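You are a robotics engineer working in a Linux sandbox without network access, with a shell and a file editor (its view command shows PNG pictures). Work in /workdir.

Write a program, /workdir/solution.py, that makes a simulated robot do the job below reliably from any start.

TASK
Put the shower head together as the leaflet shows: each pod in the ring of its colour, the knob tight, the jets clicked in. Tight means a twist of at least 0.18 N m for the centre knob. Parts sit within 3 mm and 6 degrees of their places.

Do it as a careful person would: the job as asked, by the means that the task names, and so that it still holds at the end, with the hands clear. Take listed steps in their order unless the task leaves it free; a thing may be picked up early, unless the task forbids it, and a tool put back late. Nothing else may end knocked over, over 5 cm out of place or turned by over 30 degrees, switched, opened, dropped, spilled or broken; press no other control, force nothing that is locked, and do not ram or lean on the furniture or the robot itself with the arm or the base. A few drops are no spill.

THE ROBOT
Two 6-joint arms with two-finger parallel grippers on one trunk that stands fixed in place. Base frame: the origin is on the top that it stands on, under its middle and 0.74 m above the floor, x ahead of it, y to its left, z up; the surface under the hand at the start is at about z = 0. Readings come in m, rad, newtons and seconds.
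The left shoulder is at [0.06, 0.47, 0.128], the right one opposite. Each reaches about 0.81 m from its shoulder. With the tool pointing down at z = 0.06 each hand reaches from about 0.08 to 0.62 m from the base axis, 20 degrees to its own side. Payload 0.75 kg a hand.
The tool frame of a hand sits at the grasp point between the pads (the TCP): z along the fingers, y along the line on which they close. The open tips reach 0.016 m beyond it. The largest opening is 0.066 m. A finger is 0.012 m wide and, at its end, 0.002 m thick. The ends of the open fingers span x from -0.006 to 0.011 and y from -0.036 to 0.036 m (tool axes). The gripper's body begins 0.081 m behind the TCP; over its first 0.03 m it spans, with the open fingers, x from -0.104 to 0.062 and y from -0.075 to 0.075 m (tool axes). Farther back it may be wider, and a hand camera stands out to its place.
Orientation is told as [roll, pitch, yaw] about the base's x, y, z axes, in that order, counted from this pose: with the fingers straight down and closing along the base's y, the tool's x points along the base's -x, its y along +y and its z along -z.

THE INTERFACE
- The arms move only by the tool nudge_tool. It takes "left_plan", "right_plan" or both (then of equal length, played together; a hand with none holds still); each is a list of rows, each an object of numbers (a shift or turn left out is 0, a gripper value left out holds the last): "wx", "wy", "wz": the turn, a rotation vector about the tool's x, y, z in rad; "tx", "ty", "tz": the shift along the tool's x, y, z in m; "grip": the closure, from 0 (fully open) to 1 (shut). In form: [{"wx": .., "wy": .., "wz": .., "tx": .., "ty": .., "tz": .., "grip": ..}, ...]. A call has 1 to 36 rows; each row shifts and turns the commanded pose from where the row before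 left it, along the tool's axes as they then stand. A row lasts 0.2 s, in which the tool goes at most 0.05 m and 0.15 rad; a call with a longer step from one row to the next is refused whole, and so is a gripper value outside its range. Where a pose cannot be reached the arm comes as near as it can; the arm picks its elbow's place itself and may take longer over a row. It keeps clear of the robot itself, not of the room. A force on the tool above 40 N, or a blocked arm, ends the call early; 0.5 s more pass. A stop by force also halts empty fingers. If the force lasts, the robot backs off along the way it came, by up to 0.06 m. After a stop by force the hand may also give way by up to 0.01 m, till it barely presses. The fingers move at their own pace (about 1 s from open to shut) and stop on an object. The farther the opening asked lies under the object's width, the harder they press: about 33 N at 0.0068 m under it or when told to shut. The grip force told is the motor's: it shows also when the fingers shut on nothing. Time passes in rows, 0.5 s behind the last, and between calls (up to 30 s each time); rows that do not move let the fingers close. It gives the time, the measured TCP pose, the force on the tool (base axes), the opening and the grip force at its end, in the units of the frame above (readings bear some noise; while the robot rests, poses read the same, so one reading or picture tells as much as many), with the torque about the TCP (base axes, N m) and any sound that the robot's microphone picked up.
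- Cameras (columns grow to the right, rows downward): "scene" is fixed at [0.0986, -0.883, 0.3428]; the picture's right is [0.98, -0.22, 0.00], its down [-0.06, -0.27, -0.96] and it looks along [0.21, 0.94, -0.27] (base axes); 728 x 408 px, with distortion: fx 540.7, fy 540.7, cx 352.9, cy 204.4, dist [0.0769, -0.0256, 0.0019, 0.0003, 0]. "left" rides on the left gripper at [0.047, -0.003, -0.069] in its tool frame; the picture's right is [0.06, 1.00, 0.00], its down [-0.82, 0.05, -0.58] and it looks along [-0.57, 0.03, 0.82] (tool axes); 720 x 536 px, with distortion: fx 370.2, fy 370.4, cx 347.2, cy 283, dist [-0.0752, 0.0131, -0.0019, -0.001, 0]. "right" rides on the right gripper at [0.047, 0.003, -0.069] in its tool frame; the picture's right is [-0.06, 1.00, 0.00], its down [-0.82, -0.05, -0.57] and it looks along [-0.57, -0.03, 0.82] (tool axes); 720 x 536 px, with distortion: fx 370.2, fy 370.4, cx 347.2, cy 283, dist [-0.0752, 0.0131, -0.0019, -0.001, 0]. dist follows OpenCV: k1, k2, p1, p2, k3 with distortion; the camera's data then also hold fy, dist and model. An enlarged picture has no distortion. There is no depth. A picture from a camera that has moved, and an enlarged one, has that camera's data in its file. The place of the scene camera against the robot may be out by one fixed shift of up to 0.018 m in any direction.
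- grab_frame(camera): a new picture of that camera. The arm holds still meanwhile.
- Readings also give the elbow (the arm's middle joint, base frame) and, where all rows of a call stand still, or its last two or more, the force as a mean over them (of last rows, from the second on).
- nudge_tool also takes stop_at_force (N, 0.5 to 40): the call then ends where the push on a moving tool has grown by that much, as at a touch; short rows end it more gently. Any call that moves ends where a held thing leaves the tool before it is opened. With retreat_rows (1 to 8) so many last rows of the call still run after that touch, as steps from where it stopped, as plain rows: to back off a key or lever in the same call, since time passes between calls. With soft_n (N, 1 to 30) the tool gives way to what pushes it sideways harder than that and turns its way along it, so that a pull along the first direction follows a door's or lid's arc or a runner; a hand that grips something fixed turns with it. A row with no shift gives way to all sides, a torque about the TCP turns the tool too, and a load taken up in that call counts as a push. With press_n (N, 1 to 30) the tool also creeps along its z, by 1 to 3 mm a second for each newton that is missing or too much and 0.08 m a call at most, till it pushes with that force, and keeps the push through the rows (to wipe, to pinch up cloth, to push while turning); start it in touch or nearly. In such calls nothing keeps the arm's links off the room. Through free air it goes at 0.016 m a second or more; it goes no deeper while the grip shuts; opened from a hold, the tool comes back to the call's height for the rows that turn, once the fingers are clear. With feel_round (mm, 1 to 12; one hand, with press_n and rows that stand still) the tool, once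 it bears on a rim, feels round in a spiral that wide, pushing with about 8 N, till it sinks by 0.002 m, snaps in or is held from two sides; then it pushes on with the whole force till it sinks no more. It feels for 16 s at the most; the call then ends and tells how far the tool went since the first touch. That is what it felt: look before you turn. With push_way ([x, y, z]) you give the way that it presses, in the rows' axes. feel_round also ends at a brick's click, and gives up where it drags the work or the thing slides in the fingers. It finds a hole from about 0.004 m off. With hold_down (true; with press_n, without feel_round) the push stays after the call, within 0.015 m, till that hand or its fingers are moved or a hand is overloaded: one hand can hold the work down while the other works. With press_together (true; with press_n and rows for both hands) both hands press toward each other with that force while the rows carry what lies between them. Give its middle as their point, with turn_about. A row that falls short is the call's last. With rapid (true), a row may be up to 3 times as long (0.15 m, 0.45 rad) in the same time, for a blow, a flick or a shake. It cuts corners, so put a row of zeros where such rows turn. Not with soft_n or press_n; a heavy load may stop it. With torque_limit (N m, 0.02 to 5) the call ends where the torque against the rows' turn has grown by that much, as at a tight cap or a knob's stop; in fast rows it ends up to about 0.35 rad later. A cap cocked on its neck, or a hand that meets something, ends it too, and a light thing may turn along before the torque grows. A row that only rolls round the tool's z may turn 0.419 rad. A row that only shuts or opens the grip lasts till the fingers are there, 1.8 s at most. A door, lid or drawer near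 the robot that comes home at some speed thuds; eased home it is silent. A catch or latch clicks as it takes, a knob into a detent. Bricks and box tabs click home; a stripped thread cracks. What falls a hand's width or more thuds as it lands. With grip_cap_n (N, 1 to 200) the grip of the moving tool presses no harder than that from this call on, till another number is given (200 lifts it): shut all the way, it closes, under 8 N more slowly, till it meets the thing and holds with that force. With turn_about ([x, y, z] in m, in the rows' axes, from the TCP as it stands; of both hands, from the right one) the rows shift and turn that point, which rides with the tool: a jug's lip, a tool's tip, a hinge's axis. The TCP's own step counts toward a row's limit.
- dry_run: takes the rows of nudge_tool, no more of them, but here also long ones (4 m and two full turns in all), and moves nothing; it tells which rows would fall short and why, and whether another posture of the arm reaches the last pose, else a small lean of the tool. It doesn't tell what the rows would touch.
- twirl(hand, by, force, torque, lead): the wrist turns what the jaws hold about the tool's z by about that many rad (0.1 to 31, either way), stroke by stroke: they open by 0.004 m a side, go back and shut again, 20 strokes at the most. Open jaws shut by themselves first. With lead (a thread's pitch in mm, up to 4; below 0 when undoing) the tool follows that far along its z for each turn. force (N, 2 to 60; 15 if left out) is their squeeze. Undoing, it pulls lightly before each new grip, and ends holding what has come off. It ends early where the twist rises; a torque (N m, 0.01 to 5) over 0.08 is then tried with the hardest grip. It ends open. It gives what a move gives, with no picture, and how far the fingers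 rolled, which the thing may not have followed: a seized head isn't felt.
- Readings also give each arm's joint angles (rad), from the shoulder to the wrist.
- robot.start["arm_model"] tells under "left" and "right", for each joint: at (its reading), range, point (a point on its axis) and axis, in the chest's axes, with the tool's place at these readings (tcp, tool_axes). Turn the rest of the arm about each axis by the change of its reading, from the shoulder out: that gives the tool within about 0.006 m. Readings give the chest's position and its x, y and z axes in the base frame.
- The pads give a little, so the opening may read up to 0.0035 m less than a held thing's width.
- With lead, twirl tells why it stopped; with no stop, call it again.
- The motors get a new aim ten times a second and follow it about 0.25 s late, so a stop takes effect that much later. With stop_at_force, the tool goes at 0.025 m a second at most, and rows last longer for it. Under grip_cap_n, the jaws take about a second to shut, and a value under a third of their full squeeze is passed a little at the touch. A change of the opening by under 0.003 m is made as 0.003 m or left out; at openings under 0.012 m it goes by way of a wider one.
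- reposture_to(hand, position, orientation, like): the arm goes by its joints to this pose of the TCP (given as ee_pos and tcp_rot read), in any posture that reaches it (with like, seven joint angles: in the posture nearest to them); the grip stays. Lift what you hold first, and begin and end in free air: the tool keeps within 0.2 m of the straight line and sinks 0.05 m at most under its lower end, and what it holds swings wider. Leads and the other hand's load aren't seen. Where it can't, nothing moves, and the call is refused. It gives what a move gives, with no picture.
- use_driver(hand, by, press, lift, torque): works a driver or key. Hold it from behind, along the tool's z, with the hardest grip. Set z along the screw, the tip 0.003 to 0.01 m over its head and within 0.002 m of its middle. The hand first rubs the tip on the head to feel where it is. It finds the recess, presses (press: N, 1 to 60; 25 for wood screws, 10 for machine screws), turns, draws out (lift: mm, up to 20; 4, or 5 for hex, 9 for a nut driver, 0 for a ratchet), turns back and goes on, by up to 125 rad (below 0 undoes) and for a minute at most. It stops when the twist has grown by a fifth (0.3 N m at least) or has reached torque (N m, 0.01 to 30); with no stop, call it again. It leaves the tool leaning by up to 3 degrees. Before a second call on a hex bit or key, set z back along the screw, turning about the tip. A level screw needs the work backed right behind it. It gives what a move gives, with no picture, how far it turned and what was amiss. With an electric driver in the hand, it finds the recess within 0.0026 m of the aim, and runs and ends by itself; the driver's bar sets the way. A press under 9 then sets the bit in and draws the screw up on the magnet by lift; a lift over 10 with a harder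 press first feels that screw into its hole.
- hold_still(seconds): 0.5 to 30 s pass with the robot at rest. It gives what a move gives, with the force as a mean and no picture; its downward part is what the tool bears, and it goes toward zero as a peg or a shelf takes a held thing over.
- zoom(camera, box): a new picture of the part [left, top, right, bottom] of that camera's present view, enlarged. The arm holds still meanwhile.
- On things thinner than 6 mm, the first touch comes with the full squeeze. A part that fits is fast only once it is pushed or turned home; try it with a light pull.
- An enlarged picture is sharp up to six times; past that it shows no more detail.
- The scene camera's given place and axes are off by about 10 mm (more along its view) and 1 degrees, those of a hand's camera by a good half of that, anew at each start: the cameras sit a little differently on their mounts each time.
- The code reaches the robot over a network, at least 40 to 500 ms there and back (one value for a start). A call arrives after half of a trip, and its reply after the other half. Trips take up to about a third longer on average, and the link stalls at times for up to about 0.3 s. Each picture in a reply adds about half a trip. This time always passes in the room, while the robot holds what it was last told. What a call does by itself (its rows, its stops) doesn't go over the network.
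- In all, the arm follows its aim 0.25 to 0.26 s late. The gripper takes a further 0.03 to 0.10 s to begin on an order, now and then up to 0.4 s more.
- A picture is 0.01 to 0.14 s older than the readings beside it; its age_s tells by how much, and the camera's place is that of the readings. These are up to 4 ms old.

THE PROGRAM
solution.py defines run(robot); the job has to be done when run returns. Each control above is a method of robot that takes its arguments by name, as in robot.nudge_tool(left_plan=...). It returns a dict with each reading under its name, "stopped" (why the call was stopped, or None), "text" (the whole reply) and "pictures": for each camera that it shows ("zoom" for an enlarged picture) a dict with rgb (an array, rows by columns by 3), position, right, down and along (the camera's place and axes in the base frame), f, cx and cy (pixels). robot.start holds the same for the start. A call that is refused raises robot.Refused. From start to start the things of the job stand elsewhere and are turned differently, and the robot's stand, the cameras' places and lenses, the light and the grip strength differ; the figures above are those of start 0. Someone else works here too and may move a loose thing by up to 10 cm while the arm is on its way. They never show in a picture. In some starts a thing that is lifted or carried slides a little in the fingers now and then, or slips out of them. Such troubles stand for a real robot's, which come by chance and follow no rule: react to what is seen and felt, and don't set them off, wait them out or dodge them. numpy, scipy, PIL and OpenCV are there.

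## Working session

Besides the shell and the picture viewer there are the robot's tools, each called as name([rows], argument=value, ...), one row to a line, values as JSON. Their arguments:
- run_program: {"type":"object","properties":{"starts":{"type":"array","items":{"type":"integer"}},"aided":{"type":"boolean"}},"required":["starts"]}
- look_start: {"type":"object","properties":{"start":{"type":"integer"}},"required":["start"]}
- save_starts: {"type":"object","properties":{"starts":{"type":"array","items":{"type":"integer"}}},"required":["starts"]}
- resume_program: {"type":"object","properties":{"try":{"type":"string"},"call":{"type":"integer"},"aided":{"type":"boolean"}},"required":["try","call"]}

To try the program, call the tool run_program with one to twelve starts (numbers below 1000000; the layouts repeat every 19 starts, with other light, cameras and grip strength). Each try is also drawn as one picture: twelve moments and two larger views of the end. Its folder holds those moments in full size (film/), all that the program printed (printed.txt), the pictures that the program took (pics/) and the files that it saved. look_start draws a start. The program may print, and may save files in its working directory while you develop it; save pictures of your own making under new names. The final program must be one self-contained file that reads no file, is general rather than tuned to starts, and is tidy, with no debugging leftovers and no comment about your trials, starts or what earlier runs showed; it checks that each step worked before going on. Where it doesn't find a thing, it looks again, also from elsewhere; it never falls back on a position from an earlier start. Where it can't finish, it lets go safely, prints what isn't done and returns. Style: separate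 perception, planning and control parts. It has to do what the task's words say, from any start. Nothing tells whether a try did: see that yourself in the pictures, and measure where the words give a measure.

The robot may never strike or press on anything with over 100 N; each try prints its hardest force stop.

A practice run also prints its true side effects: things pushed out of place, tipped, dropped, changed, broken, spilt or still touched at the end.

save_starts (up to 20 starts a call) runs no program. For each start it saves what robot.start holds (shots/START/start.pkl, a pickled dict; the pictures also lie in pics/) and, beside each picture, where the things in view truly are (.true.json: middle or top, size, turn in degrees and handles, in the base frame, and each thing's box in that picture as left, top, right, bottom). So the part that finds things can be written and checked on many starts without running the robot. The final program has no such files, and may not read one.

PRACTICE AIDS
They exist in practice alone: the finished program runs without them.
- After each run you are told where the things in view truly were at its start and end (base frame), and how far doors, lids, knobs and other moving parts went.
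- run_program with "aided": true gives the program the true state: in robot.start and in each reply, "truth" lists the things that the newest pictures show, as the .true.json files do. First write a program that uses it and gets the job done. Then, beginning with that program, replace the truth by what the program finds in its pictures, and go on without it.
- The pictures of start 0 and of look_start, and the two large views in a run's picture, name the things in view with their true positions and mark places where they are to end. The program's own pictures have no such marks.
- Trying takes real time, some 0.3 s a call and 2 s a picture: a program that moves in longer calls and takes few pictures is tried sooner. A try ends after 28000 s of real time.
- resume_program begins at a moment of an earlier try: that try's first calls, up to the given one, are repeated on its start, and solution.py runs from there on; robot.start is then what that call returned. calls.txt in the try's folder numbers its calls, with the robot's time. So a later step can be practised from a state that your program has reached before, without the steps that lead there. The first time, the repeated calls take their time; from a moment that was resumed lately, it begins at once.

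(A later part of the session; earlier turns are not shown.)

```bash
cd /workdir && cat src/i_job.py
```

```text
# =============================================================================
# The job: getting to know the bench
# =============================================================================

FITTER, HELPER = "right", "left"
SURVEY_LANES = {"right": (-0.06, -0.22, -0.38), "left": (0.04, 0.17, 0.31)}
SURVEY_STOPS = ((0.22, -0.1), (0.29, 0.0), (0.33, 0.3))
PARKED = {"right": pose((0.3, -0.42, 0.2), FINGERS_DOWN), "left": pose((0.3, 0.42, 0.2), FINGERS_DOWN)}


class Bench:
    """The two arms, and what they have seen of the things before them."""

    def __init__(self, robot):
        self.arms = {side: Arm(robot, side) for side in (HELPER, FITTER)}
        self.linkages = {side: arm.linkage for side, arm in self.arms.items()}
        self.parked = set()
        self.bowl, self.doubt, self.rings = None, 0.0, {}
        self.wanted = {kind: 1 for kind in (FLOW_LIMITER, MINERAL_POD, CARBON_POD, CLAY_POD, CHANNEL, MASSAGE_ROTOR, SPRAY, CENTRE_KNOB)}
        self.wanted[JET_NOZZLE] = 4
        self.stock, self.fitted = {}, []
        self.surveys = 0

    @property
    def scene(self):
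        in_hand = [arm.held.shape for arm in self.arms.values() if arm.held]
        loose = [body for kind, bodies in self.stock.items() for body in bodies[:self.wanted[kind] - (kind is JET_NOZZLE and JET in in_hand)]]
        return Scene(self.bowl, loose + self.fitted, self.doubt)

    def travel(self, arm, tool, gap=None, rest=3):
        """Take one hand to a pose by a free way, the other being parked first."""
        for other in self.arms.values():
            if other is not arm:
                self.park(other)
        self.parked.discard(arm.side)
        self.move(arm, tool, gap, rest)

    def move(self, arm, tool, gap=None, rest=3):
        arm.fix_aim()
        corners = [np.clip(arm.linkage.joints(tool), Linkage.LOW, Linkage.HIGH)]
        if self.bowl:
            carried = [hand_points(arm.gap), surface_points(arm.held) if arm.held else hand_points(gap or arm.gap)]
            corners = plan_route(arm.linkage, self.scene, arm.joints, corners[0], np.vstack(carried))
        arm.follow(corners, gap=gap, rest=rest)

    def park(self, arm):
        if arm.side not in self.parked:
            self.move(arm, PARKED[arm.side], rest=0)
            self.parked.add(arm.side)

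    def view_from(self, arm, spot, point, radius, rest=4):
        self.travel(arm, spot.tool, WIDE_OPEN, rest=rest)
        return arm.look(point, radius)

    def survey(self):
        """Pictures of the whole table; each time from slightly other places."""
        views, aside = [], (0, 0.04, -0.04)[self.surveys % 3]
        for arm in self.arms.values():
            for k, y in enumerate(SURVEY_LANES[arm.side]):
                for x, lean in SURVEY_STOPS[::1 - 2 * (k % 2)]:
                    self.travel(arm, pose((x, y + aside, 0.2), tool_axes(-6 * aside, lean)), WIDE_OPEN)
                    views.append(arm.look())
        self.surveys += 1
        return views

    def sight(self, arm, shape, near, count, distances, leans):
        """Views of a plate or the bowl from many postures, each with the pose that it alone shows."""
        sightings = []
        for spot in varied_viewpoints(viewpoints(arm.calibration, self.scene, near, distances, leans), count):
            view = self.view_from(arm, spot, near, 0.07, rest=7)
            sightings.append(Sighting(shape, view, near, 0.04))
        log("sight", arm.side, np.array([s.body.score for s in sightings]), len(in_accord(sightings)))  #DBG
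        sightings = in_accord(sightings)
        if len(sightings) < 0.65 * count:
            raise Setback("the pictures for the calibration do not agree")
        return sightings

    def calibrate(self, views):
        """Learn each arm's errors on the plate nearer to it and on the bowl, and with that where the bowl stands."""
        plates = [(kind.shape, place) for kind in (SPRAY, CHANNEL) for place in likely_places(kind, views, 1)]
        bowls = [place for place in likely_places(BODY, views, 3) if all(apart(place, other) > 0.08 for _, other in plates)]
        if not plates or not bowls:
            raise Setback("the bowl or the plates are not to be seen")
        self.bowl, self.doubt = Body(BOWL, pose((*bowls[0][:2], BOARD_TOP))), 0.03
        sightings = []
        for side, count, distances, leans in ((FITTER, 6, (0.16, 0.2), (-0.2, 0, 0.2, 0.4)), (HELPER, 4, (0.2, 0.24), (0.2, 0.4, 0.6))):
            arm = self.arms[side]
            shape, place = min(plates, key=lambda plate: apart(plate[1], arm.linkage.shoulder))
            own = self.sight(arm, shape, place, 8, (0.17, 0.23), (-0.3, 0, 0.3))
            adjust(own)
            if side == FITTER:
                self.bowl.frame[:2, 3] = self.bowl_by([view for view in views if view.calibration is arm.calibration]).middle[:2]
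            self.doubt = 0.015
            sightings += own + self.sight(arm, BOWL, self.bowl.middle, count, distances, leans)
            bodies, misfits = adjust(sightings)
            self.bowl = bodies[BOWL]
            log("adjust", misfits / MM, self.bowl.frame[:3, 3] / MM, tilt(self.bowl.frame) / DEG, heading(self.bowl.frame[:3, 0]) / DEG, "\n  ", arm.calibration.errors / np.r_[[DEG] * 6, [MM] * 3, [DEG] * 3])  #DBG
            if misfits.max() > 1.2 * MM:
                raise Setback("the calibration does not fit its pictures")
        self.doubt = 0.0
        self.rings = ring_centres(self.bowl, [sighting.view for sighting in sightings if sighting.shape is BOWL])

    def bowl_by(self, views):
        for view in views:
            view.update()
        return rough_fit(BODY, views, self.bowl.middle, 0.045)

    def take_stock(self, views):
        for view in views:
            view.update()
            self.scene.blot_out_fixtures(view)
        self.stock = take_stock({kind: count for kind, count in self.wanted.items() if count}, views)
        log_stock(self)  #DBG

    def get_bearings(self):
        for attempts_left in (2, 1, 0):
            try:
                views = self.survey()
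                self.calibrate(views)
                return self.take_stock(views)
            except Setback as trouble:
                log("SETBACK bearings", trouble)  #DBG
                if not attempts_left:
                    raise

    def close_ups(self, arm, body, scene):
        """Viewpoints for a close look at a body."""
        leans = (0.05, 0.25, 0.45, 0.65)
        return (viewpoints(arm.calibration, scene, body.middle, (0.17,), leans)
                or viewpoints(arm.calibration, scene, body.middle, (0.22, 0.27), leans))

    def add_view(self, arm, views, choices, body, facing=np.zeros(3)):
        spot = next_viewpoint(choices, arm.joints, [unit(body.middle - view.eye) for view in views], facing)
        views.append(self.view_from(arm, spot, body.middle, body.shape.girth + 0.022))

    def inspect(self, kind, guess):
        """The part at a place where one is guessed to lie, as close views show it; None if it is not there."""
        arm = min(self.arms.values(), key=lambda arm: apart(arm.linkage.shoulder, guess.middle) - 0.15 * (arm.side == FITTER))
        choices, views, covers = self.close_ups(arm, guess, self.scene.without(guess)), [], [self.bowl, *self.fitted]
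        if not choices:
            return None
        for _ in range(3 if len(kind.shape.key) else 2):
            self.add_view(arm, views, choices, guess)
        body = fit_anyhow(kind.shape, views, guess.middle, 0.016, kind.tilts, covers)
        if 20 * DEG < tilt(body.frame) < 160 * DEG and body.score > 0.35:
            self.add_view(arm, views, choices, body, facing=body.axis)
            body = fit_anyhow(kind.shape, views, body.middle, 0.005, kind.tilts, covers)
        log_fit("inspect " + arm.side, kind, body, colour_match(kind, body, views))  #DBG
        return body if body.score > 0.5 and conviction(kind, body, views) > 0.33 else None

    def find(self, kind):
        """A part of this kind that is not yet fitted.  It is put first in the stock."""
        for searches_left in (2, 1, 0):
            while self.stock[kind]:
                body = self.inspect(kind, self.stock[kind][0])
                del self.stock[kind][0]
                if body:
                    self.stock[kind].insert(0, body)
                    return body
            if searches_left:
                self.take_stock(self.survey())
        raise Setback("it is nowhere to be seen")

    def note_fitted(self, kind, body):
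        del self.stock[kind][0]
        self.wanted[kind] -= 1
        self.fitted.append(body)
        if kind is SPRAY:
            self.bowl.frame = body.frame @ pose(-UP * carry(inverse(self.bowl.frame), body.frame[:3, 3])[2])

    def look_over_work(self, spot):
        """Two views of the bowl that show a spot in it.  The bowl is not fixed, so they also tell anew where it stands."""
        arm, views = self.arms[FITTER], []
        choices = [choice for choice in self.close_ups(arm, self.bowl, self.scene)
                   if self.scene.in_plain_view(spot, carry(choice.tool, arm.calibration.mount[:3, 3]))]
        for _ in range(2):
            self.add_view(arm, views, choices or self.close_ups(arm, self.bowl, self.scene), self.bowl)
        return views

    def follow_bowl(self, views, loose=()):
        """Take up a small move of the bowl, as its spray plate shows it if that is on."""
        mark = next((body for body in self.fitted if body.shape is SPRAY_PLATE), self.bowl)
        seen = refit(mark, views, [body for body in (*self.fitted, *loose) if body is not mark])
        move = seen.frame @ inverse(mark.frame)
        log("   bowl %.2f" % seen.score, (seen.middle - mark.middle) / MM, "%.2f" % (turn_vector(move[:3, :3])[2] / DEG), "heading %.2f" % (heading(seen.frame[:3, 0]) / DEG))  #DBG
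        if seen.score > 0.4:
            for body in (self.bowl, *self.fitted):
                body.frame = move @ body.frame


# =============================================================================
# The job: handling the parts
# =============================================================================

PINCH = np.array([PAD_MIDDLE, 0, 13 * MM])


def centred(held):
    """A held part as the pads will have set it: between them, and square to them."""
    axis = held.axis * (0, 1, 0) if abs(held.axis[1]) > 0.7 else held.axis * (1, 0, 1)
    axes = turn(np.cross(held.axis, unit(axis))) @ held.frame[:3, :3]
    return body_at(held.shape, held.middle * (1, 0, 1), axes)


class Handler:
    """Takes one part with one arm, and sets it down somewhere."""

    def __init__(self, bench, kind, errand):
        self.bench, self.kind, self.errand = bench, kind, errand
        self.arm, self.part = bench.arms[errand.side], bench.stock[kind][0]

    def holding(self):
        return self.arm.held is not None and -5 * MM < self.arm.gap - self.errand.width < 2 * MM

    def take_hold(self):
        bench, arm, part, errand = self.bench, self.arm, self.part, self.errand
        bench.travel(arm, shifted(errand.grasp, UP * LIFT), errand.opening)
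        view = arm.look(part.middle, part.shape.girth + 0.01)
        seen = best_shifts([part], [view], shift_grid(4 * MM, 0.2 * MM), 0.3 * MM, ALL_EDGES, [bench.bowl, *bench.fitted])[0]
        log("  hover", "%.2f" % seen.score, (seen.middle - part.middle) / MM)  #DBG
        if seen.score < 0.25:
            raise Setback("it is no longer where it was")
        grasp = shifted(errand.grasp, seen.middle - part.middle)
        arm.line_up(shifted(grasp, UP * (LIFT - Arm.RUN_UP + 3 * MM)), PINCH, 1.2 * MM)
        arm.sink(arm.miss(grasp, PINCH)[2] - 3 * MM)
        for too_high in (7 * MM, 4 * MM):
            if arm.miss(grasp, PINCH)[2] > too_high:
                raise Setback("the fingers met something")
            if arm.miss(grasp, PINCH)[2] > MM:
                arm.sink(arm.miss(grasp, PINCH)[2] - 0.5 * MM)
        log("  at grasp", arm.miss(grasp, PINCH) / MM)  #DBG
        arm.set_gap(0)
        arm.held = centred(Body(part.shape, inverse(arm.tool) @ seen.frame))
        log("  gap %.1f %.1f" % (arm.gap / MM, errand.width / MM), arm.reading("gripper_force"), arm.miss(grasp, PINCH) / MM)  #DBG
        if not self.holding():
            raise Setback("the fingers missed it")
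        del bench.stock[self.kind][0]

    def lift(self, height=LIFT):
        self.arm.glide(shifted(self.arm.tool, UP * height))

    def look_in_hand(self):
        """See anew how the part sits in the fingers; returns how far it has moved in them."""
        arm, before = self.arm, self.arm.held
        if not self.holding():
            raise Setback("it slipped out of the fingers")
        seen = fit_in_hand(before, arm.look(carry(arm.tool, before.middle), before.shape.girth + 0.012))
        log("  in hand %.2f" % seen.score, before.middle / MM, "->", seen.middle / MM, "axis", before.axis / DEG, "->", seen.axis / DEG)  #DBG
        if seen.score > 0.5:
            arm.held = seen
        return np.linalg.norm(arm.held.frame[:3, 3] - before.frame[:3, 3])

    def bring_over(self, place):
        """Bring the part to a stop just over a place's gate.  Returns the pose at which to let it go."""
        arm, release = self.arm, None
        for _ in range(5):
            nearest = None if release is None else place.release_pose(release, arm.held)
            if nearest is None or np.linalg.norm(turn_vector(nearest[:3, :3] @ release[:3, :3].T)) > 4 * DEG:
                release = plan_release(arm.linkage, self.bench.scene, arm.tool, arm.held, self.errand.width, place)
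                self.bench.travel(arm, shifted(release, UP * place.approach))
                self.look_in_hand()
                continue
            release = nearest
            arm.line_up(shifted(release, UP * (place.gate + 4 * MM)), arm.held.frame[:3, 3], place.tolerance)
            if self.look_in_hand() < place.tolerance:
                return release
        raise Setback("it does not sit still in the fingers")

    def lower(self, release, place):
        """Let the part down into its place, rocking it where it catches.  Returns whether it got there."""
        arm, foot = self.arm, self.arm.held.frame[:3, 3]

        def height():
            log("   lower", arm.miss(release, foot) / MM, arm.reading("force"), sounds(arm))  #DBG
            return arm.miss(release, foot)[2]

        rocks = [(2.5 * MM, 1.5 * DEG), (3.5 * MM, 2.5 * DEG), (4.5 * MM, 3.5 * DEG)] if place.gate else []
        while True:
            before = height()
            arm.sink(min(8 * MM, max(before + 1.5 * MM, 2 * MM)))
            if height() < before - 4 * MM and height() > place.slack:
                continue
            arm.push(foot, 5 if place.gate else 1)
            stuck = height()
            while rocks and place.slack < height() > stuck - 1.5 * MM:
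                arm.rock(foot, 3, *rocks.pop(0))
            if height() < place.slack or height() > min(stuck, before - 2.5 * MM) - 1.5 * MM:
                return height() < place.slack
            arm.intent = shifted(arm.intent, UP * arm.miss(arm.intent, foot)[2])

    def set_down(self, place):
        for _ in range(3):
            release = self.bring_over(place)
            if self.lower(release, place):
                return
            self.arm.glide(shifted(release, UP * place.approach))
            self.look_in_hand()
        raise Setback("it would not go down")

    def let_go(self, lift):
        """Open the fingers and lift them clear; the part goes back on the stock."""
        arm = self.arm
        if arm.held:
            self.bench.stock[self.kind].insert(0, Body(arm.held.shape, arm.tool @ arm.held.frame))
        arm.relax()
        arm.set_gap(max(self.errand.width + LETTING_GO, arm.gap))
        arm.held = None
        self.lift(lift)

    def back_out(self):
        """After a setback: get clear, and put what is still held back where it lay."""
        if self.holding():
            self.lift()
            self.bench.travel(self.arm, shifted(self.errand.grasp, UP * LIFT))
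            self.arm.come_down(shifted(self.errand.grasp, UP * 8 * MM))
            self.arm.sink(max(self.arm.miss(self.errand.grasp, PINCH)[2], MM))
        self.let_go(LIFT)


# =============================================================================
# The job: the leaflet's steps
# =============================================================================

@dataclass(frozen=True)
class Step:
    """A part and its seat.  Heights are in the bowl's frame, in mm; see Place for their meaning."""

    kind: Kind
    height: float
    gate: float
    approach: float
    slack: float = 1.7
    centre: tuple = (0, 0)

    def seat(self, bowl):
        shape = self.kind.shape
        return Place(Body(shape, bowl.frame @ pose((*self.centre, self.height * MM))), (self.approach - self.height) * MM,
                     (self.gate - self.height) * MM, self.slack * MM, 0.75 * MM, keyed=len(shape.key) > 0)


def leaflet_steps(rings):
    return [*(Step(kind, 6, gate=12, approach=47, slack=3, centre=tuple(centre)) for kind, centre in rings.items()),
            Step(CHANNEL, 22, gate=52, approach=76),
            Step(MASSAGE_ROTOR, 26, gate=38, approach=76),
            Step(SPRAY, 39, gate=52, approach=76),
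            Step(CENTRE_KNOB, 53, gate=64, approach=78, slack=8),
            *(Step(JET_NOZZLE, 39, gate=43, approach=62, slack=2.6, centre=tuple(centre)) for centre in circle(JET_CIRCLE, 4, 0.5))]


class Fitter:
    """Carries out the steps."""

    def __init__(self, bench):
        self.bench, self.handler = bench, None

    def seen_in_seat(self, step):
        """The part of a step as pictures show it in its seat, else None."""
        bench, shape = self.bench, step.kind.shape
        views = bench.look_over_work(carry(step.seat(bench.bowl).body.frame, UP * shape.height))
        bench.follow_bowl(views, [step.seat(bench.bowl).body])
        seat, covers = step.seat(bench.bowl), [bench.bowl, *bench.fitted]
        heights = np.arange(0, seat.slack, 0.5 * MM)
        guess = best_shifts([seat.body], views, shift_grid(1.2 * MM, 0.3 * MM, heights), 0.3 * MM, ALL_EDGES if seat.keyed else OUTLINE, covers)[0]
        body = finish_fit(guess, views, covers, key_known=True)
        log_fit("seat check", step.kind, body, colour_match(step.kind, body, views))  #DBG
        log("   off seat", carry(inverse(seat.body.frame), body.frame[:3, 3]) / MM, "%.2f" % (tilt(inverse(seat.body.frame) @ body.frame) / DEG))  #DBG
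        return body if body.score > 0.45 and conviction(step.kind, body, views) > 0.3 and seat.holds(body) else None

    def run_errand(self, step, directly):
        """Take the step's part one move toward its seat.  Returns whether it is thought to be there."""
        bench = self.bench
        part, seat = bench.find(step.kind), step.seat(bench.bowl)
        if seat.holds(part):
            return True
        errand = plan_errand(bench.linkages, FITTER, bench.scene.without(part), part, seat if directly else None)
        log_errand(errand, part, seat)  #DBG
        self.handler = Handler(bench, step.kind, errand)
        self.handler.take_hold()
        self.handler.lift(max(LIFT, bench.scene.rise_from_bowl(part)))
        self.handler.set_down(errand.place)
        if errand.place is seat and step.kind is CENTRE_KNOB:
            knob_experiment(self, self.handler, seat)  #DBG
        self.handler.let_go(errand.place.approach)
        if errand.place is seat and step.kind is JET_NOZZLE:
            jet_experiment(self, self.handler, step, seat)  #DBG
        return errand.place is seat

    def fit(self, step):
        """Returns whether the step is done."""
        bench, setbacks = self.bench, 0
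        for _ in range(12):
            self.handler = None
            try:
                if self.run_errand(step, directly=setbacks != 2):
                    body = self.seen_in_seat(step)
                    if not body:
                        raise Setback("it is not seen in its seat")
                    bench.note_fitted(step.kind, body if step.kind is SPRAY else step.seat(bench.bowl).body)
                    return True
                setbacks += setbacks == 2
            except Setback as trouble:
                log("SETBACK", trouble)  #DBG
                setbacks += 1
                if self.handler:
                    self.handler.back_out()
        return False


def run(robot):
    bench = Bench(robot)
    if not bench.stock:  #DBG
        bench.get_bearings()
    fitter = Fitter(bench)
    for k, step in enumerate(leaflet_steps(bench.rings)):
        if k < len(bench.fitted): continue  #DBG
        checkpoint(bench, robot, step.kind.name)  #DBG
        if not fitter.fit(step):
            return
```

```bash
cd /workdir && cat src/a_geometry.py src/b_shapes.py
```

```text
"""Put the shower head together as its leaflet shows.

The file is laid out in layers: geometry, the parts' shapes, perception,
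planning, control, and last the job itself.  Lengths are metres and angles
radians; a pose is a 4 x 4 matrix in the base frame.
"""
import copy
from dataclasses import dataclass, field
from functools import cached_property
from itertools import permutations, product

import cv2
import numpy as np
from scipy import ndimage
from scipy.optimize import least_squares
from scipy.spatial.transform import Rotation

# =============================================================================
# Geometry
# =============================================================================

MM = 0.001
DEG = np.pi / 180
X_AXIS, Y_AXIS, UP = np.eye(3)
FINGERS_DOWN = np.diag([-1.0, 1.0, -1.0])


class Setback(Exception):
    """A step did not work out; it may be tried again."""


def turn(vector):
    """The rotation matrix of a rotation vector."""
    return cv2.Rodrigues(np.asarray(vector, float))[0]


def turn_vector(axes):
    return Rotation.from_matrix(axes).as_rotvec()


def pose(position=(0, 0, 0), axes=np.eye(3)):
    result = np.eye(4)
    result[:3, :3], result[:3, 3] = axes, position
    return result


def inverse(frame):
    return pose(-frame[:3, :3].T @ frame[:3, 3], frame[:3, :3].T)


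def carry(frame, points):
    """Points given in a frame, expressed in that frame's parent."""
    return np.asarray(points) @ frame[:3, :3].T + frame[:3, 3]


def shifted(frame, shift):
    return pose(frame[:3, 3] + shift, frame[:3, :3])


def unit(vectors):
    return vectors / (np.linalg.norm(vectors, axis=-1, keepdims=True) + 1e-12)


def wrap(angle, period=2 * np.pi):
    return (angle + period / 2) % period - period / 2


def heading(vector):
    return np.arctan2(vector[1], vector[0])


def tilt(frame):
    """The angle between a frame's z axis and the vertical."""
    return np.arccos(np.clip(frame[2, 2], -1, 1))


def apart(a, b):
    """The level distance between two points."""
    return np.hypot(a[0] - b[0], a[1] - b[1])


def axes_along(axis):
    """The least rotation that takes z to the given direction."""
    normal = np.cross(UP, axis)
    about = unit(normal) if np.linalg.norm(normal) > 1e-9 else X_AXIS
    return turn(about * np.arctan2(np.linalg.norm(normal), axis[2]))


def tool_axes(yaw, lean=0.0):
    """Fingers down, the camera looking toward `yaw`, the tips swung that way by `lean`."""
    return turn(UP * yaw) @ turn(Y_AXIS * -lean) @ FINGERS_DOWN


def circle(radius, count, phase=0.0):
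    """Points evenly spaced on a circle about the origin, as rows of x, y."""
    angles = (np.arange(count) + phase) * 2 * np.pi / count
    return radius * np.c_[np.cos(angles), np.sin(angles)]


class Linkage:
    """One arm's kinematics.  Joints: waist, shoulder, elbow, twist, pitch, roll.

    Shoulder and elbow are counted between the lines that join the joints' axes.
    """

    LOW = np.array([-2.9, -1.5, 0.22, -1.35, 0.3, -2.9])
    HIGH = np.array([2.9, 1.38, 2.84, 1.35, 2.15, 2.9])

    def __init__(self, model, chest):
        points = np.array(model["point"])
        self.shoulder = points[1] + chest
        self.upper = np.linalg.norm(points[3] - points[1])
        self.fore = np.linalg.norm(points[5] - points[3])
        self.hand = np.linalg.norm(model["tcp"] - points[5])

    def forward(self, joints):
        waist = turn(UP * joints[0])
        upper = waist @ turn(Y_AXIS * joints[1])
        fore = upper @ turn(Y_AXIS * joints[2])
        tool = fore @ turn(UP * joints[3]) @ turn(Y_AXIS * joints[4]) @ turn(UP * joints[5])
        reach = upper[:, 2] * self.upper + fore[:, 2] * self.fore + tool[:, 2] * self.hand
        return pose(self.shoulder + reach, tool)

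    def joints(self, tool):
        """The joint angles of a tool pose; out of reach, the elbow comes out straight."""
        wrist = tool[:3, 3] - tool[:3, 2] * self.hand - self.shoulder
        cosine = (wrist @ wrist - self.upper**2 - self.fore**2) / (2 * self.upper * self.fore)
        elbow = np.arccos(np.clip(cosine, -1, 1))
        slope = np.arctan2(np.hypot(wrist[0], wrist[1]), wrist[2])
        shoulder = slope - np.arctan2(self.fore * np.sin(elbow), self.upper + self.fore * np.cos(elbow))
        waist = heading(wrist)
        rest = (turn(UP * waist) @ turn(Y_AXIS * (shoulder + elbow))).T @ tool[:3, :3]
        return np.array([waist, shoulder, elbow, heading(rest[:, 2]), np.arccos(np.clip(rest[2, 2], -1, 1)),
                         np.arctan2(rest[2, 1], -rest[2, 0])])

    def line(self, start, goal):
        """Joint angles along the straight line from one pose to another."""
        shift, swing = goal[:3, 3] - start[:3, 3], turn_vector(goal[:3, :3] @ start[:3, :3].T)
        return [self.joints(pose(start[:3, 3] + shift * share, turn(swing * share) @ start[:3, :3]))
                for share in np.linspace(0, 1, int(np.linalg.norm(shift) / (7.9 * MM)) + 2)]

    def levers(self, joints, point):
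        """How far a point of the tool sinks for each radian of each joint."""
        here, *moved = (carry(self.forward(joints + step), point)[2] for step in np.vstack([np.zeros(6), 1e-4 * np.eye(6)]))
        return (here - np.array(moved)) / 1e-4

    def allows(self, joints):
        return bool(np.all((joints > self.LOW) & (joints < self.HIGH)))

    def bearing(self, point):
        """The direction from the shoulder to a point."""
        return heading(np.asarray(point) - self.shoulder)




# =============================================================================
# The parts' shapes (in millimetres; z is the axis, and points up when fitted)
# =============================================================================

@dataclass
class Edges:
    """Points on a thing's edges, each with the direction of its edge."""

    points: np.ndarray
    tangents: np.ndarray

    def __add__(self, other):
        return Edges(np.vstack([self.points, other.points]), np.vstack([self.tangents, other.tangents]))

    def __getitem__(self, chosen):
        return Edges(self.points[chosen], self.tangents[chosen])

    def __len__(self):
        return len(self.points)

    def carried(self, frame):
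        return Edges(carry(frame, self.points), self.tangents @ frame[:3, :3].T)


NO_EDGES = Edges(np.zeros((0, 3)), np.zeros((0, 3)))


def round_edges(radius, height, count, centres=((0, 0),)):
    """Level circles about each of the centres."""
    rim = circle(1.0, count, 0.5)
    points = (np.asarray(centres)[:, None] + radius * rim).reshape(-1, 2)
    tangents = np.tile(np.c_[-rim[:, 1], rim[:, 0], np.zeros(count)], (len(centres), 1))
    return Edges(np.c_[points, np.full(len(points), height)] * MM, tangents)


def straight_edges(corners, step=0.7):
    """The lines from each corner to the next."""
    edges = NO_EDGES
    for start, end in zip(np.array(corners[:-1], float), np.array(corners[1:], float)):
        count = max(int(np.linalg.norm(end - start) / step), 1)
        points = start + np.outer((np.arange(count) + 0.5) / count, end - start)
        edges += Edges(points * MM, np.tile(unit(end - start), (count, 1)))
    return edges


def notch_edges(inner, outer, half_width, height):
    return straight_edges([(outer, -half_width, height), (inner, -half_width, height),
                           (inner, half_width, height), (outer, half_width, height)], 0.3)


class Shape:
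    """A turned body, given by its profile of (radius, height), with marks on it.

    The marks repeat after `period` about the axis; the key, on the +x side, is there once.
    Where vanes stand out from the profile, `bulk` is a profile that takes them in.
    `grip` is the radius at which it is held, and the height from above and from below.
    """

    CELL = 0.1 * MM
    SURROUND = 30 * MM
    RAY_STEPS = np.geomspace(0.5 * MM, 0.11, 40)

    def __init__(self, profile, marks=NO_EDGES, period=0.0, key=NO_EDGES, unseen=(), bulk=None, grip=()):
        self.profile = np.array(profile, float) * MM
        self.radius, self.height = self.profile.max(axis=0)
        self.middle = UP * self.height / 2
        self.marks, self.period, self.key = marks, period, key
        self.step = self.radius / 12
        self.rims = sum((round_edges(r, z, int(2 * np.pi * r * MM / self.step) + 8)
                         for r, z in profile if r > 0 and (r, z) not in unseen), NO_EDGES)
        self.walls = np.array([(r, z) for (r, low), (r_next, high) in zip(self.profile, self.profile[1:])
                               if r == r_next and high > low
                               for z in np.arange(low + self.step / 2, high, self.step)])
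        section = np.zeros((int(self.height / self.CELL) + 3, int(self.radius / self.CELL) + 3), np.uint8)
        cv2.fillPoly(section, [np.round(self.profile / self.CELL + (0, 1)).astype(np.int32)], 1)
        self.section = cv2.erode(section, np.ones((3, 3), np.uint8)) > 0
        self.bulk, self.grip = np.array(bulk or profile, float) * MM, np.array(grip) * MM
        self.girth = self.bulk[:, 0].max()
        solid = np.zeros((int((self.height + 2 * self.SURROUND) / self.CELL), int((self.girth + self.SURROUND) / self.CELL)), np.uint8)
        cv2.fillPoly(solid, [np.round((self.bulk + (0, self.SURROUND)) / self.CELL).astype(np.int32)], 1)
        self.distances = (ndimage.distance_transform_edt(1 - solid) - ndimage.distance_transform_edt(solid)) * self.CELL

    def distance(self, points):
        """From the surface, negative within; it is not told beyond SURROUND."""
        rows = np.clip((points[..., 2] + self.SURROUND) / self.CELL, 0, len(self.distances) - 1)
        columns = np.minimum(np.hypot(points[..., 0], points[..., 1]) / self.CELL, self.distances.shape[1] - 1)
        return self.distances[rows.astype(int), columns.astype(int)]

    def contains(self, points):
        rows = np.clip(np.round(points[..., 2] / self.CELL + 1), 0, len(self.section) - 1)
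        columns = np.minimum(np.round(np.hypot(points[..., 0], points[..., 1]) / self.CELL), self.section.shape[1] - 1)
        return self.section[rows.astype(int), columns.astype(int)]

    def hides(self, points, eye):
        """Which points this body hides from the eye, all in its own frame."""
        rays = unit(eye - points)
        return self.contains(points[:, None] + rays[:, None] * self.RAY_STEPS[:, None]).any(axis=1)

    def outline(self, eye):
        """The rims, and the lines along which the eye grazes the walls."""
        edges = self.rims
        radii, heights = self.walls[self.walls[:, 0] < np.hypot(eye[0], eye[1])].T
        for side in (-1, 1):
            angles = heading(eye) + side * np.arccos(radii / np.hypot(eye[0], eye[1]))
            edges += Edges(np.c_[radii * np.cos(angles), radii * np.sin(angles), heights], np.tile(UP, (len(radii), 1)))
        return edges


def spray_plate_marks():
    holes = circle(JET_CIRCLE / MM, 4, 0.5)
    dots = np.vstack([circle(radius, count, 0.5) for radius, count in ((19, 16), (27, 20), (36, 28), (46, 36))])
    clear = np.linalg.norm(dots[:, None] - np.vstack([holes, (49, 0)]), axis=2).min(axis=1) > 8.7
    return round_edges(1.0, 4.2, 6, dots[clear]) + round_edges(4.3, 4, 16, holes)


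def rotor_marks():
    vane = straight_edges([(14, -1, 11), (23, -1, 11), (23, 1, 11), (14, 1, 11)], 1.5)
    return sum((vane.carried(pose(axes=turn(UP * k * np.pi / 6))) for k in range(12)), NO_EDGES)


def ring_marks():
    small, *large = np.roll(circle(RING_CIRCLE / MM, 4), 2, axis=0)
    return (round_edges(7.3, 11, 24, [small]) + round_edges(9.8, 11.3, 24, [small])
            + round_edges(11.35, 11, 32, large) + round_edges(13.8, 11.4, 32, large))


def rib_edges():
    return straight_edges([(43.3, -2, 22), (43.3, -2, 43), (43.3, 2, 43), (43.3, 2, 22)], 1.0)


RING_CIRCLE = 29 * MM
JET_CIRCLE = 34 * MM

POD = Shape([(0, 0), (10, 0), (11, 1), (11, 15), (10, 16), (0, 16)],
            round_edges(1.2, 16, 8, np.vstack([(0, 0), circle(4, 6), circle(7.6, 12)])), np.pi / 3, grip=(11, 13, 3.5))
LIMITER = Shape([(0, 0), (6, 0), (7, 1), (7, 15), (6, 16), (0, 16)], round_edges(1, 16, 8, circle(3.7, 6)), np.pi / 3,
                grip=(7, 13, 3.5))
JET = Shape([(0, 0), (3, 0), (4, 1), (4, 4), (6.5, 4), (6.5, 13.5), (5, 15), (0, 15)], round_edges(1.3, 15.2, 20),
            grip=(6.5, 11.5, 6))
KNOB = Shape([(0, 0), (14.5, 0), (14.5, 15), (12.5, 17), (0, 17)], grip=(14.5, 9, 7))
ROTOR = Shape([(11.4, 0), (14, 0), (14, 10.5), (13.5, 11), (11.4, 11), (10.3, 10), (10.3, 1)], rotor_marks(), np.pi / 6,
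              unseen=[(14, 0), (14, 10.5)], bulk=[(10.3, 0), (23, 0), (23, 11), (10.3, 11)], grip=(23, 7.5, 3.5))
CHANNEL_PLATE = Shape([(6.3, 0), (47.1, 0), (47.1, 4), (10, 4), (10, 15.5), (9.5, 16), (6.4, 16), (5.25, 15), (5.25, 1.2)],
                      round_edges(2.6, 4.2, 20, circle(34, 12, 0.5)), np.pi / 6, notch_edges(42.3, 47, 2.7, 4),
                      grip=(10, 12, 12))
SPRAY_PLATE = Shape([(6.3, 0), (51.9, 0), (51.9, 4), (12, 4), (12, 13.5), (11.5, 14), (6.4, 14), (5.2, 13), (5.2, 1.1)],
                    spray_plate_marks(), np.pi / 2, notch_edges(42.5, 52, 2.7, 4), grip=(12, 11, 11))
BOWL = Shape([(0, 0), (52, 0), (52, 38.5), (51.5, 39), (49, 39), (48, 38), (48, 22), (45, 22), (45, 6), (5, 6),
              (5, 51), (4, 52), (3, 52), (3, 63), (2, 64), (0, 64)],
             ring_marks(), 2 * np.pi, rib_edges(), unseen=[(52, 0), (51.5, 39), (4, 52), (3, 52)])
```

```bash
cd /workdir && cat src/f_scene.py src/g_plan.py
```

```text
# =============================================================================
# Planning: the room that the hands have
# =============================================================================

class Box:
    """A block between two corners (mm), turned by `yaw` (degrees) about the bowl's axis."""

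    def __init__(self, low, high, yaw=0):
        self.half = np.subtract(high, low) * MM / 2
        self.frame = pose(axes=turn(UP * yaw * DEG)) @ pose(np.add(high, low) * MM / 2)

    def beyond(self, points):
        return np.abs(carry(inverse(self.frame), points)) - self.half

    def distance(self, points):
        beyond = self.beyond(points)
        return np.linalg.norm(np.maximum(beyond, 0), axis=-1) + np.minimum(beyond.max(axis=-1), 0)

    def corners(self):
        return carry(self.frame, np.array(list(product((-1, 1), repeat=3))) * self.half)


BOARD = Box((-190, -330, -12), (80, 330, 0))
RACK = Box((-153, -295, 0), (-127, -120, 6))
HANDLE_AND_CRADLE = [Box((-176, -14, 0), (-50, 14, 32)), Box((-137, -27, 0), (-113, 27, 18)),
                     *(Box((52, -10, 0), (68, 10, 18), yaw) for yaw in (-135, -60, 60, 135))]
BEYOND_THE_BOARD = Box((-400, 410, -50), (400, 900, 85))
ROBOT_COLUMNS = [((0.0, 0.0), 0.05), ((0.03, 0.47), 0.12), ((0.03, -0.47), 0.12)]


def prism_points(section, half_width, step=15 * MM):
    """Points round a prism along y, of a section given as (x, z) in mm."""
    rim = straight_edges([(x, 0, z) for x, z in section + section[:1]], step / MM).points
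    rim = np.vstack([rim, [(x * MM, 0, z * MM) for x, z in section]])
    return np.vstack([rim + Y_AXIS * y for y in np.linspace(-half_width, half_width, int(2 * half_width / step) + 1)])


GRIPPER_BODY = np.vstack([
    prism_points([(33, -68), (50, -59), (61, -75), (66, -120), (45, -200), (-45, -200),
                  (-108, -140), (-108, -103), (-90, -79)], 30 * MM, 20 * MM),
    prism_points([(34, -77), (34, -115), (-34, -115), (-34, -77)], 79 * MM, 25 * MM)])


def hand_points(gap):
    """Points on the hand's surface in the tool frame, close together toward the fingertips."""
    blends = np.array([((1 - u) * (1 - v), (1 - u) * v, u * (1 - v), u * v)
                       for u in np.linspace(0, 1, 5) for v in (0, 0.5, 1) if u in (0, 1) or v != 0.5])
    fingers = [blends @ (corners[:4] + (corners[4:] - corners[:4]) * share)
               for corners in finger_corners(gap) for share in np.linspace(0, 1, 18) ** 1.4]
    return np.vstack(fingers + [GRIPPER_BODY])


def surface_points(body):
    """Points on a body's rims, in the frame that its pose is given in."""
    rings = [np.c_[circle(radius, 20), np.full(20, height)] for radius, height in body.shape.bulk]
    return carry(body.frame, np.vstack(rings))


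@dataclass
class Scene:
    """The bowl, which tells where the board and all that is fixed on it stand, and the parts.

    All of them may be out by `doubt`.
    """

    bowl: Body
    parts: list = field(default_factory=list)
    doubt: float = 0.0

    def local(self, points):
        return carry(inverse(self.bowl.frame), points)

    def having(self, *bodies):
        return Scene(self.bowl, self.parts + list(bodies), self.doubt)

    def without(self, body):
        return Scene(self.bowl, [part for part in self.parts if part is not body], self.doubt)

    def clearance(self, points):
        """How far points keep from everything solid; it is not told beyond Shape.SURROUND."""
        room = min(Shape.SURROUND, *((np.hypot(*(points[:, :2] - centre).T) - radius).min() for centre, radius in ROBOT_COLUMNS))
        points = points[points[:, 2] < 0.11 + self.doubt]
        if not len(points):
            return room
        local = self.local(points)
        gaps = [local[:, 2].min() + BOARD_TOP] + [box.distance(local).min() for box in (BOARD, RACK, *HANDLE_AND_CRADLE)]
        low, high = points.min(axis=0), points.max(axis=0)
        for body in (self.bowl, *self.parts):
            if np.linalg.norm(np.clip(body.middle, low, high) - body.middle) < 1.3 * body.shape.girth + Shape.SURROUND:
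                gaps.append(body.shape.distance(carry(inverse(body.frame), points)).min())
        return min(room, min(gaps) - self.doubt)

    def trespass(self, points):
        """How deep points go where the leaflet leans behind the board, or other things may lie beside it."""
        local = self.local(points)
        leaflet = (local[:, 0] - 0.095 - 0.26 * local[:, 2]).max()
        return max(0.0, max(leaflet, -BEYOND_THE_BOARD.distance(local).min()) + self.doubt)

    def floor(self, point):
        """The point on the board or the table under a point."""
        local = self.local(point) * (1, 1, 0)
        return carry(self.bowl.frame, local - UP * BOARD_TOP * (BOARD.distance(local) > 0))

    def rise_from_bowl(self, body):
        """How far a body has to go straight up to be free of the bowl and its post."""
        if apart(body.middle, self.bowl.middle) > BOWL.girth:
            return 0.0
        top = BOWL.height if apart(body.middle, self.bowl.middle) < body.shape.girth + 8 * MM else 39 * MM
        return top + 8 * MM - self.local(surface_points(body))[:, 2].min()

    def room_at(self, spot):
        """How wide a circle round a spot on the floor is level and free."""
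        local = self.local(spot) * (1, 1, 0)
        gaps = [abs(BOARD.beyond(local)[:2].max())] + [box.distance(local) for box in (RACK, *HANDLE_AND_CRADLE)]
        gaps += [apart(body.middle, spot) - body.shape.girth for body in (self.bowl, *self.parts)]
        return min(gaps + [apart(centre, spot) - radius - 0.03 for centre, radius in ROBOT_COLUMNS])

    def in_plain_view(self, point, eye):
        return self.clearance(point + unit(eye - point) * np.arange(0.025, 0.1, 0.004)[:, None]) + self.doubt > 0

    def blot_out_fixtures(self, view):
        """Take the bowl, its handle and its cradle out of what a view is searched for."""
        outlines = [carry(self.bowl.frame, box.corners()) for box in HANDLE_AND_CRADLE]
        outlines.append(surface_points(self.bowl))
        for points in outlines:
            view.blot_out(points)


# =============================================================================
# Planning: paths and viewpoints
# =============================================================================

WIDE_OPEN = 66 * MM
SIGHT_LINE = unit(np.array([-0.27, 0, 1]))


def leeway(scene, points):
    return scene.clearance(points) - scene.trespass(points)


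def plan_route(linkage, scene, start, goal, carried):
    """Corners of a path in joint angles, along which the `carried` points (tool frame) keep clear."""
    def room(joints):
        return leeway(scene, carry(linkage.forward(joints), carried))

    def tightest(corners, enough):
        least = np.inf
        for a, b in zip(corners, corners[1:]):
            count = int(np.abs((b - a) * (35, 35, 25, 15, 15, 8)).sum()) + 2
            for joints in np.linspace(a, b, count):
                least = min(least, room(joints))
                if least < enough:
                    return least
        return least

    wanted = min(12 * MM, room(start) - MM, room(goal) - MM)
    best, best_room = None, -np.inf
    for rise, draw_in in sorted(product((0, 0.05, 0.1, 0.17, 0.26, 0.4), (0, 0.3, 0.7)), key=lambda way: way[0] + way[1] / 2):
        detour = np.array([0, -rise - draw_in / 2, draw_in, 0, rise - draw_in / 2, 0])
        corners = [start, *np.clip([start + detour, goal + detour], Linkage.LOW, Linkage.HIGH), goal] if detour.any() else [start, goal]
        least = min(tightest(corners, best_room), tightest(corners[1:-1], best_room) - 0.5 * (12 * MM - wanted))
        if least > best_room:
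            best, best_room = corners, least
        if least >= wanted:
            break
    if best_room < wanted - 15 * MM:
        raise Setback("no free way for the hand")
    return best[1:]


@dataclass
class Viewpoint:
    tool: np.ndarray
    joints: np.ndarray
    ray: np.ndarray


def viewpoints(calibration, scene, point, distances, leans):
    """Free poses of the open hand from which its camera sees a point."""
    linkage, camera, hand = calibration.linkage, calibration.mount[:3, 3], hand_points(WIDE_OPEN)
    found = []
    for distance, lean, swing in product(distances, leans, np.arange(-150, 151, 15) * DEG):
        axes = tool_axes(linkage.bearing(point) + swing, lean)
        tool = pose(point - axes @ (camera + SIGHT_LINE * distance), axes)
        joints = linkage.joints(tool)
        if linkage.allows(joints) and joints[2] > 0.3 and scene.in_plain_view(point, carry(tool, camera)):
            points = carry(tool, hand)
            if scene.clearance(points) > 15 * MM - scene.doubt / 2 and not scene.trespass(points):
                found.append(Viewpoint(tool, joints, axes @ SIGHT_LINE))
    return found


def varied_viewpoints(choices, count):
    """Viewpoints whose postures differ as much as can be, in an order that spares the wrist."""
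    chosen = sorted(choices, key=lambda spot: abs(spot.joints[5]))[:1]
    while 0 < len(chosen) < min(count, len(choices)):
        chosen.append(max(choices, key=lambda spot: min(np.linalg.norm((spot.joints - other.joints) * (2, 2, 1, 2, 1, 0.6))
                                                        for other in chosen)))
    return sorted(chosen, key=lambda spot: spot.joints[5])


def next_viewpoint(choices, joints, rays_so_far, facing=np.zeros(3)):
    """A steep viewpoint near the present posture that looks another way, and if asked against `facing`."""
    def cost(spot):
        nearest = min((np.arccos(np.clip(spot.ray @ ray, -1, 1)) for ray in rays_so_far), default=np.pi)
        return (np.linalg.norm(spot.joints - joints) + 3 * (1 + spot.tool[2, 2])
                + 30 * max(35 * DEG - nearest, 0) / max(len(rays_so_far), 1) ** 2 + 15 * spot.ray @ facing)
    return min(choices, key=cost)


# =============================================================================
# Planning: taking a part and setting it down
# =============================================================================

FINGER_END = 16 * MM
PAD_MIDDLE = 3 * MM
LETTING_GO = 7 * MM
AMPLE_ROOM = 3 * MM
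LIFT = 25 * MM
DEPTHS = np.array([4.5, 2.5]) * MM
SEATING_LEANS = np.array([0, -10, 10, -20, 20]) * DEG
RIGHTING_LEANS = np.array([-40, 40, -50, 50]) * DEG
ANY_LEANS = np.r_[RIGHTING_LEANS, np.array([0, -15, 15, -30, 30, -90, 90, -130, 130, -140, 140]) * DEG]


@dataclass
class Hold:
    """A way to hold a part, as the tool's poses in the part's frame: one for each turn about its axis."""

    tools: list
    width: float
    cost: float


def holds_on(shape, leans, off_axis=PAD_MIDDLE):
    """Holds across a part's round side, the tool leaning from its axis by each of `leans`."""
    radius, upper, lower = shape.grip
    spins = np.arange(0, 2 * np.pi - 0.01, shape.period if shape is ROTOR else 15 * DEG)
    holds = []
    for lean, depth in product(leans, DEPTHS):
        pinch = UP * (upper + (lower - upper) * abs(lean) / np.pi)
        axes = tool_axes(0, lean)
        tool = pose(pinch - axes @ (off_axis, 0, FINGER_END - depth), axes)
        cost = min(abs(lean), 60 * DEG) / (20 * DEG) + (DEPTHS[0] - depth) / (2 * MM)
        holds.append(Hold([pose(axes=turn(UP * spin)) @ tool for spin in spins], 2 * radius, cost))
    return holds


def holds_by_the_ends(shape):
    """Holds on the two flat faces of a small part that lies on its side."""
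    sideways = [pose(axes=turn(X_AXIS * side * np.pi / 2)) @ pose((-PAD_MIDDLE, 0, DEPTHS[0] - FINGER_END)) for side in (-1, 1)]
    return [Hold([pose(shape.middle, turn(UP * spin)) @ tool for spin in np.arange(0, 360, 15) * DEG], shape.height, 4)
            for tool in sideways if shape.girth < shape.height]


def levelled(body):
    """The same body turned about its axis till its y axis is level, where its turn does not matter."""
    if body.shape.girth > body.shape.height or not DEG < tilt(body.frame) < 179 * DEG:
        return body
    level = unit(np.cross(UP, body.axis))
    return Body(body.shape, pose(body.frame[:3, 3], np.c_[np.cross(level, body.axis), level, body.axis]), body.score)


@dataclass
class Place:
    """Where a part is to go.

    It comes straight down from `approach` above it, has to be centred within `tolerance` at `gate` above it,
    and may come to rest up to `slack` above it.
    """

    body: Body
    approach: float = LIFT
    gate: float = 0.0
    slack: float = 4 * MM
    tolerance: float = 1.5 * MM
    worth: float = 0.0
    keyed: bool = False

    def holds(self, body):
        """Whether a body sits here."""
        local = inverse(self.body.frame) @ body.frame
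        return (np.hypot(*local[:2, 3]) < 2 * MM and -2 * MM < local[2, 3] < self.slack
                and tilt(local) < np.clip(1.5 * MM / body.shape.girth, 2 * DEG, 6 * DEG))

    def release_pose(self, tool, held):
        """The pose nearest to `tool` at which the held part is in this place."""
        axes, goal = (tool @ held.frame)[:3, :3], self.body.frame[:3, :3]
        axes = goal if self.keyed else goal @ axes_along(goal.T @ axes[:, 2]).T @ goal.T @ axes
        return pose(self.body.frame[:3, 3], axes) @ inverse(held.frame)


def merit(linkage, scene, tool, hand, approach, least):
    """How good a pose is for the hand to be let down into; -inf if it has less than `least` room."""
    slant = np.pi - tilt(tool)
    if slant > 56 * DEG:
        return -np.inf
    joints = linkage.joints(shifted(tool, UP * approach))
    if not (linkage.allows(joints) and linkage.allows(linkage.joints(tool))):
        return -np.inf
    points, room = carry(tool, hand), AMPLE_ROOM
    for lift in (0, 6 * MM, 14 * MM, LIFT):
        room = min(room, scene.clearance(points + UP * lift))
        if room < least:
            return -np.inf
    strain = 6 * max(0.6 - joints[2], 0) + (joints[3] / 1.1) ** 2 + (joints[5] / 2.0) ** 2
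    return (1.5 * (room - AMPLE_ROOM) - 0.3 * scene.trespass(points)) / MM - strain - slant / (30 * DEG) - 5 * abs(tool[2, 1])


def merits(linkage, scene, body, hold, margin, least, approach=LIFT):
    """The merit of each turn of a hold on a body, the fingers `margin` wider than the body."""
    hand, scene = hand_points(hold.width + margin), scene.having(body)
    return np.array([merit(linkage, scene, body.frame @ tool, hand, approach, least) for tool in hold.tools])


@dataclass
class Errand:
    """A hand takes a part at `grasp`, from `opening`, and brings it to a place."""

    side: str
    grasp: np.ndarray
    opening: float
    width: float
    place: Place
    merit: float


def best_errand(side, linkage, scene, part, holds, places, least):
    """The best way for one arm to bring a part to one of these places, or None."""
    best = None
    for hold in sorted(holds, key=lambda hold: hold.cost):
        if not places or best and best.merit > max(place.worth for place in places) - hold.cost - 1:
            break
        wide, narrow = (merits(linkage, scene, part, hold, margin, least) for margin in (2 * LETTING_GO, LETTING_GO))
        taking = np.maximum(wide, narrow - 1.5)
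        for place in places if np.isfinite(taking).any() else ():
            leaving = merits(linkage, scene, place.body, hold, LETTING_GO, least, place.approach)
            totals = taking + (leaving if place.keyed else leaving.max()) + place.worth - hold.cost
            k = totals.argmax()
            if totals[k] > (best.merit if best else -np.inf):
                opening = hold.width + LETTING_GO * (2 if wide[k] == taking[k] else 1)
                best = Errand(side, part.frame @ hold.tools[k], opening, hold.width, place, totals[k])
    return best


def free_spots(scene, shape, linkages, near, count=3):
    """Level, free spots in easy reach of these arms."""
    def worth(spot):
        room = scene.room_at(spot) - shape.girth
        stretch = sum(max(abs(apart(linkage.shoulder, spot) - 0.42) - 0.08, 0) for linkage in linkages)
        return -np.inf if room < 4 * MM else min(room - 0.04, 0) / 0.006 - stretch / 0.025 - apart(spot, near) / 0.15

    grid = [scene.floor(np.array([x, y, 0])) for x in np.arange(0.14, 0.45, 0.015) for y in np.arange(-0.33, 0.2, 0.015)]
    spots = []
    for value, spot in sorted(((worth(spot), spot) for spot in grid), key=lambda pair: -pair[0]):
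        if np.isfinite(value) and len(spots) < count and all(apart(spot, other) > 0.06 for other, _ in spots):
            spots.append((spot, value))
    return spots


def standing_places(shape, spots):
    return [Place(Body(shape, pose(spot)), worth=worth) for spot, worth in spots]


def lying_places(shape, spots, linkage, scene):
    """Places on its side from which this arm can stand a part up."""
    places = []
    for (spot, worth), way in product(spots[:2], circle(1, 12)):
        body = levelled(body_at(shape, spot + UP * shape.girth, axes_along(np.r_[way, 0])))
        onward = max(merits(linkage, scene, body, hold, LETTING_GO, -MM).max() for hold in holds_on(shape, RIGHTING_LEANS))
        places.append(Place(body, worth=worth + onward))
    return sorted((place for place in places if np.isfinite(place.worth)), key=lambda place: -place.worth)[:14]


def plan_errand(linkages, fitter, scene, part, seat):
    """The next errand for a part: to its seat (if given) by the `fitter` arm, else to stand free, else to lie free."""
    shape, part = part.shape, levelled(part)
    seating = holds_on(shape, [0], 0) if shape is KNOB else holds_on(shape, SEATING_LEANS)
    sides = sorted(linkages, key=lambda side: apart(linkages[side].shoulder, part.middle) - 0.1 * (side == fitter))

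    def errands(least):
        yield seat and best_errand(fitter, linkages[fitter], scene, part, seating, [seat], least)
        spots = {side: free_spots(scene, shape, {linkages[side], linkages[fitter]}, part.middle) for side in sides}
        for side in sides:
            yield best_errand(side, linkages[side], scene, part, holds_on(shape, ANY_LEANS), standing_places(shape, spots[side]), least)
        for side in sides if tilt(part.frame) > 45 * DEG else ():
            places = lying_places(shape, spots[side], linkages[fitter], scene)
            yield best_errand(side, linkages[side], scene, part, holds_on(shape, ANY_LEANS) + holds_by_the_ends(shape), places, least)

    for least, lowest_merit in ((0.5 * MM, -14), (-1 * MM, -25), (-3 * MM, -np.inf)):
        for errand in errands(least):
            if errand and errand.merit > lowest_merit + errand.place.worth:
                return errand
    raise Setback("no way to take hold of it")


def plan_release(linkage, scene, tool, held, width, place):
    """The best pose of the tool that sets the held part in a place."""
    frame = place.body.frame
    nearest = inverse(frame) @ place.release_pose(tool, held)
    spins = [0] if place.keyed else np.arange(-180, 180, 7.5) * DEG
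    hold = Hold([pose(axes=turn(UP * spin)) @ nearest for spin in spins], width, 0)
    totals = merits(linkage, scene, place.body, hold, LETTING_GO, -1.5 * MM, place.approach) - 0.2 * np.abs(spins)
    if not np.isfinite(totals.max()):
        raise Setback("it cannot be set down the way that it is held")
    return frame @ hold.tools[totals.argmax()]
```

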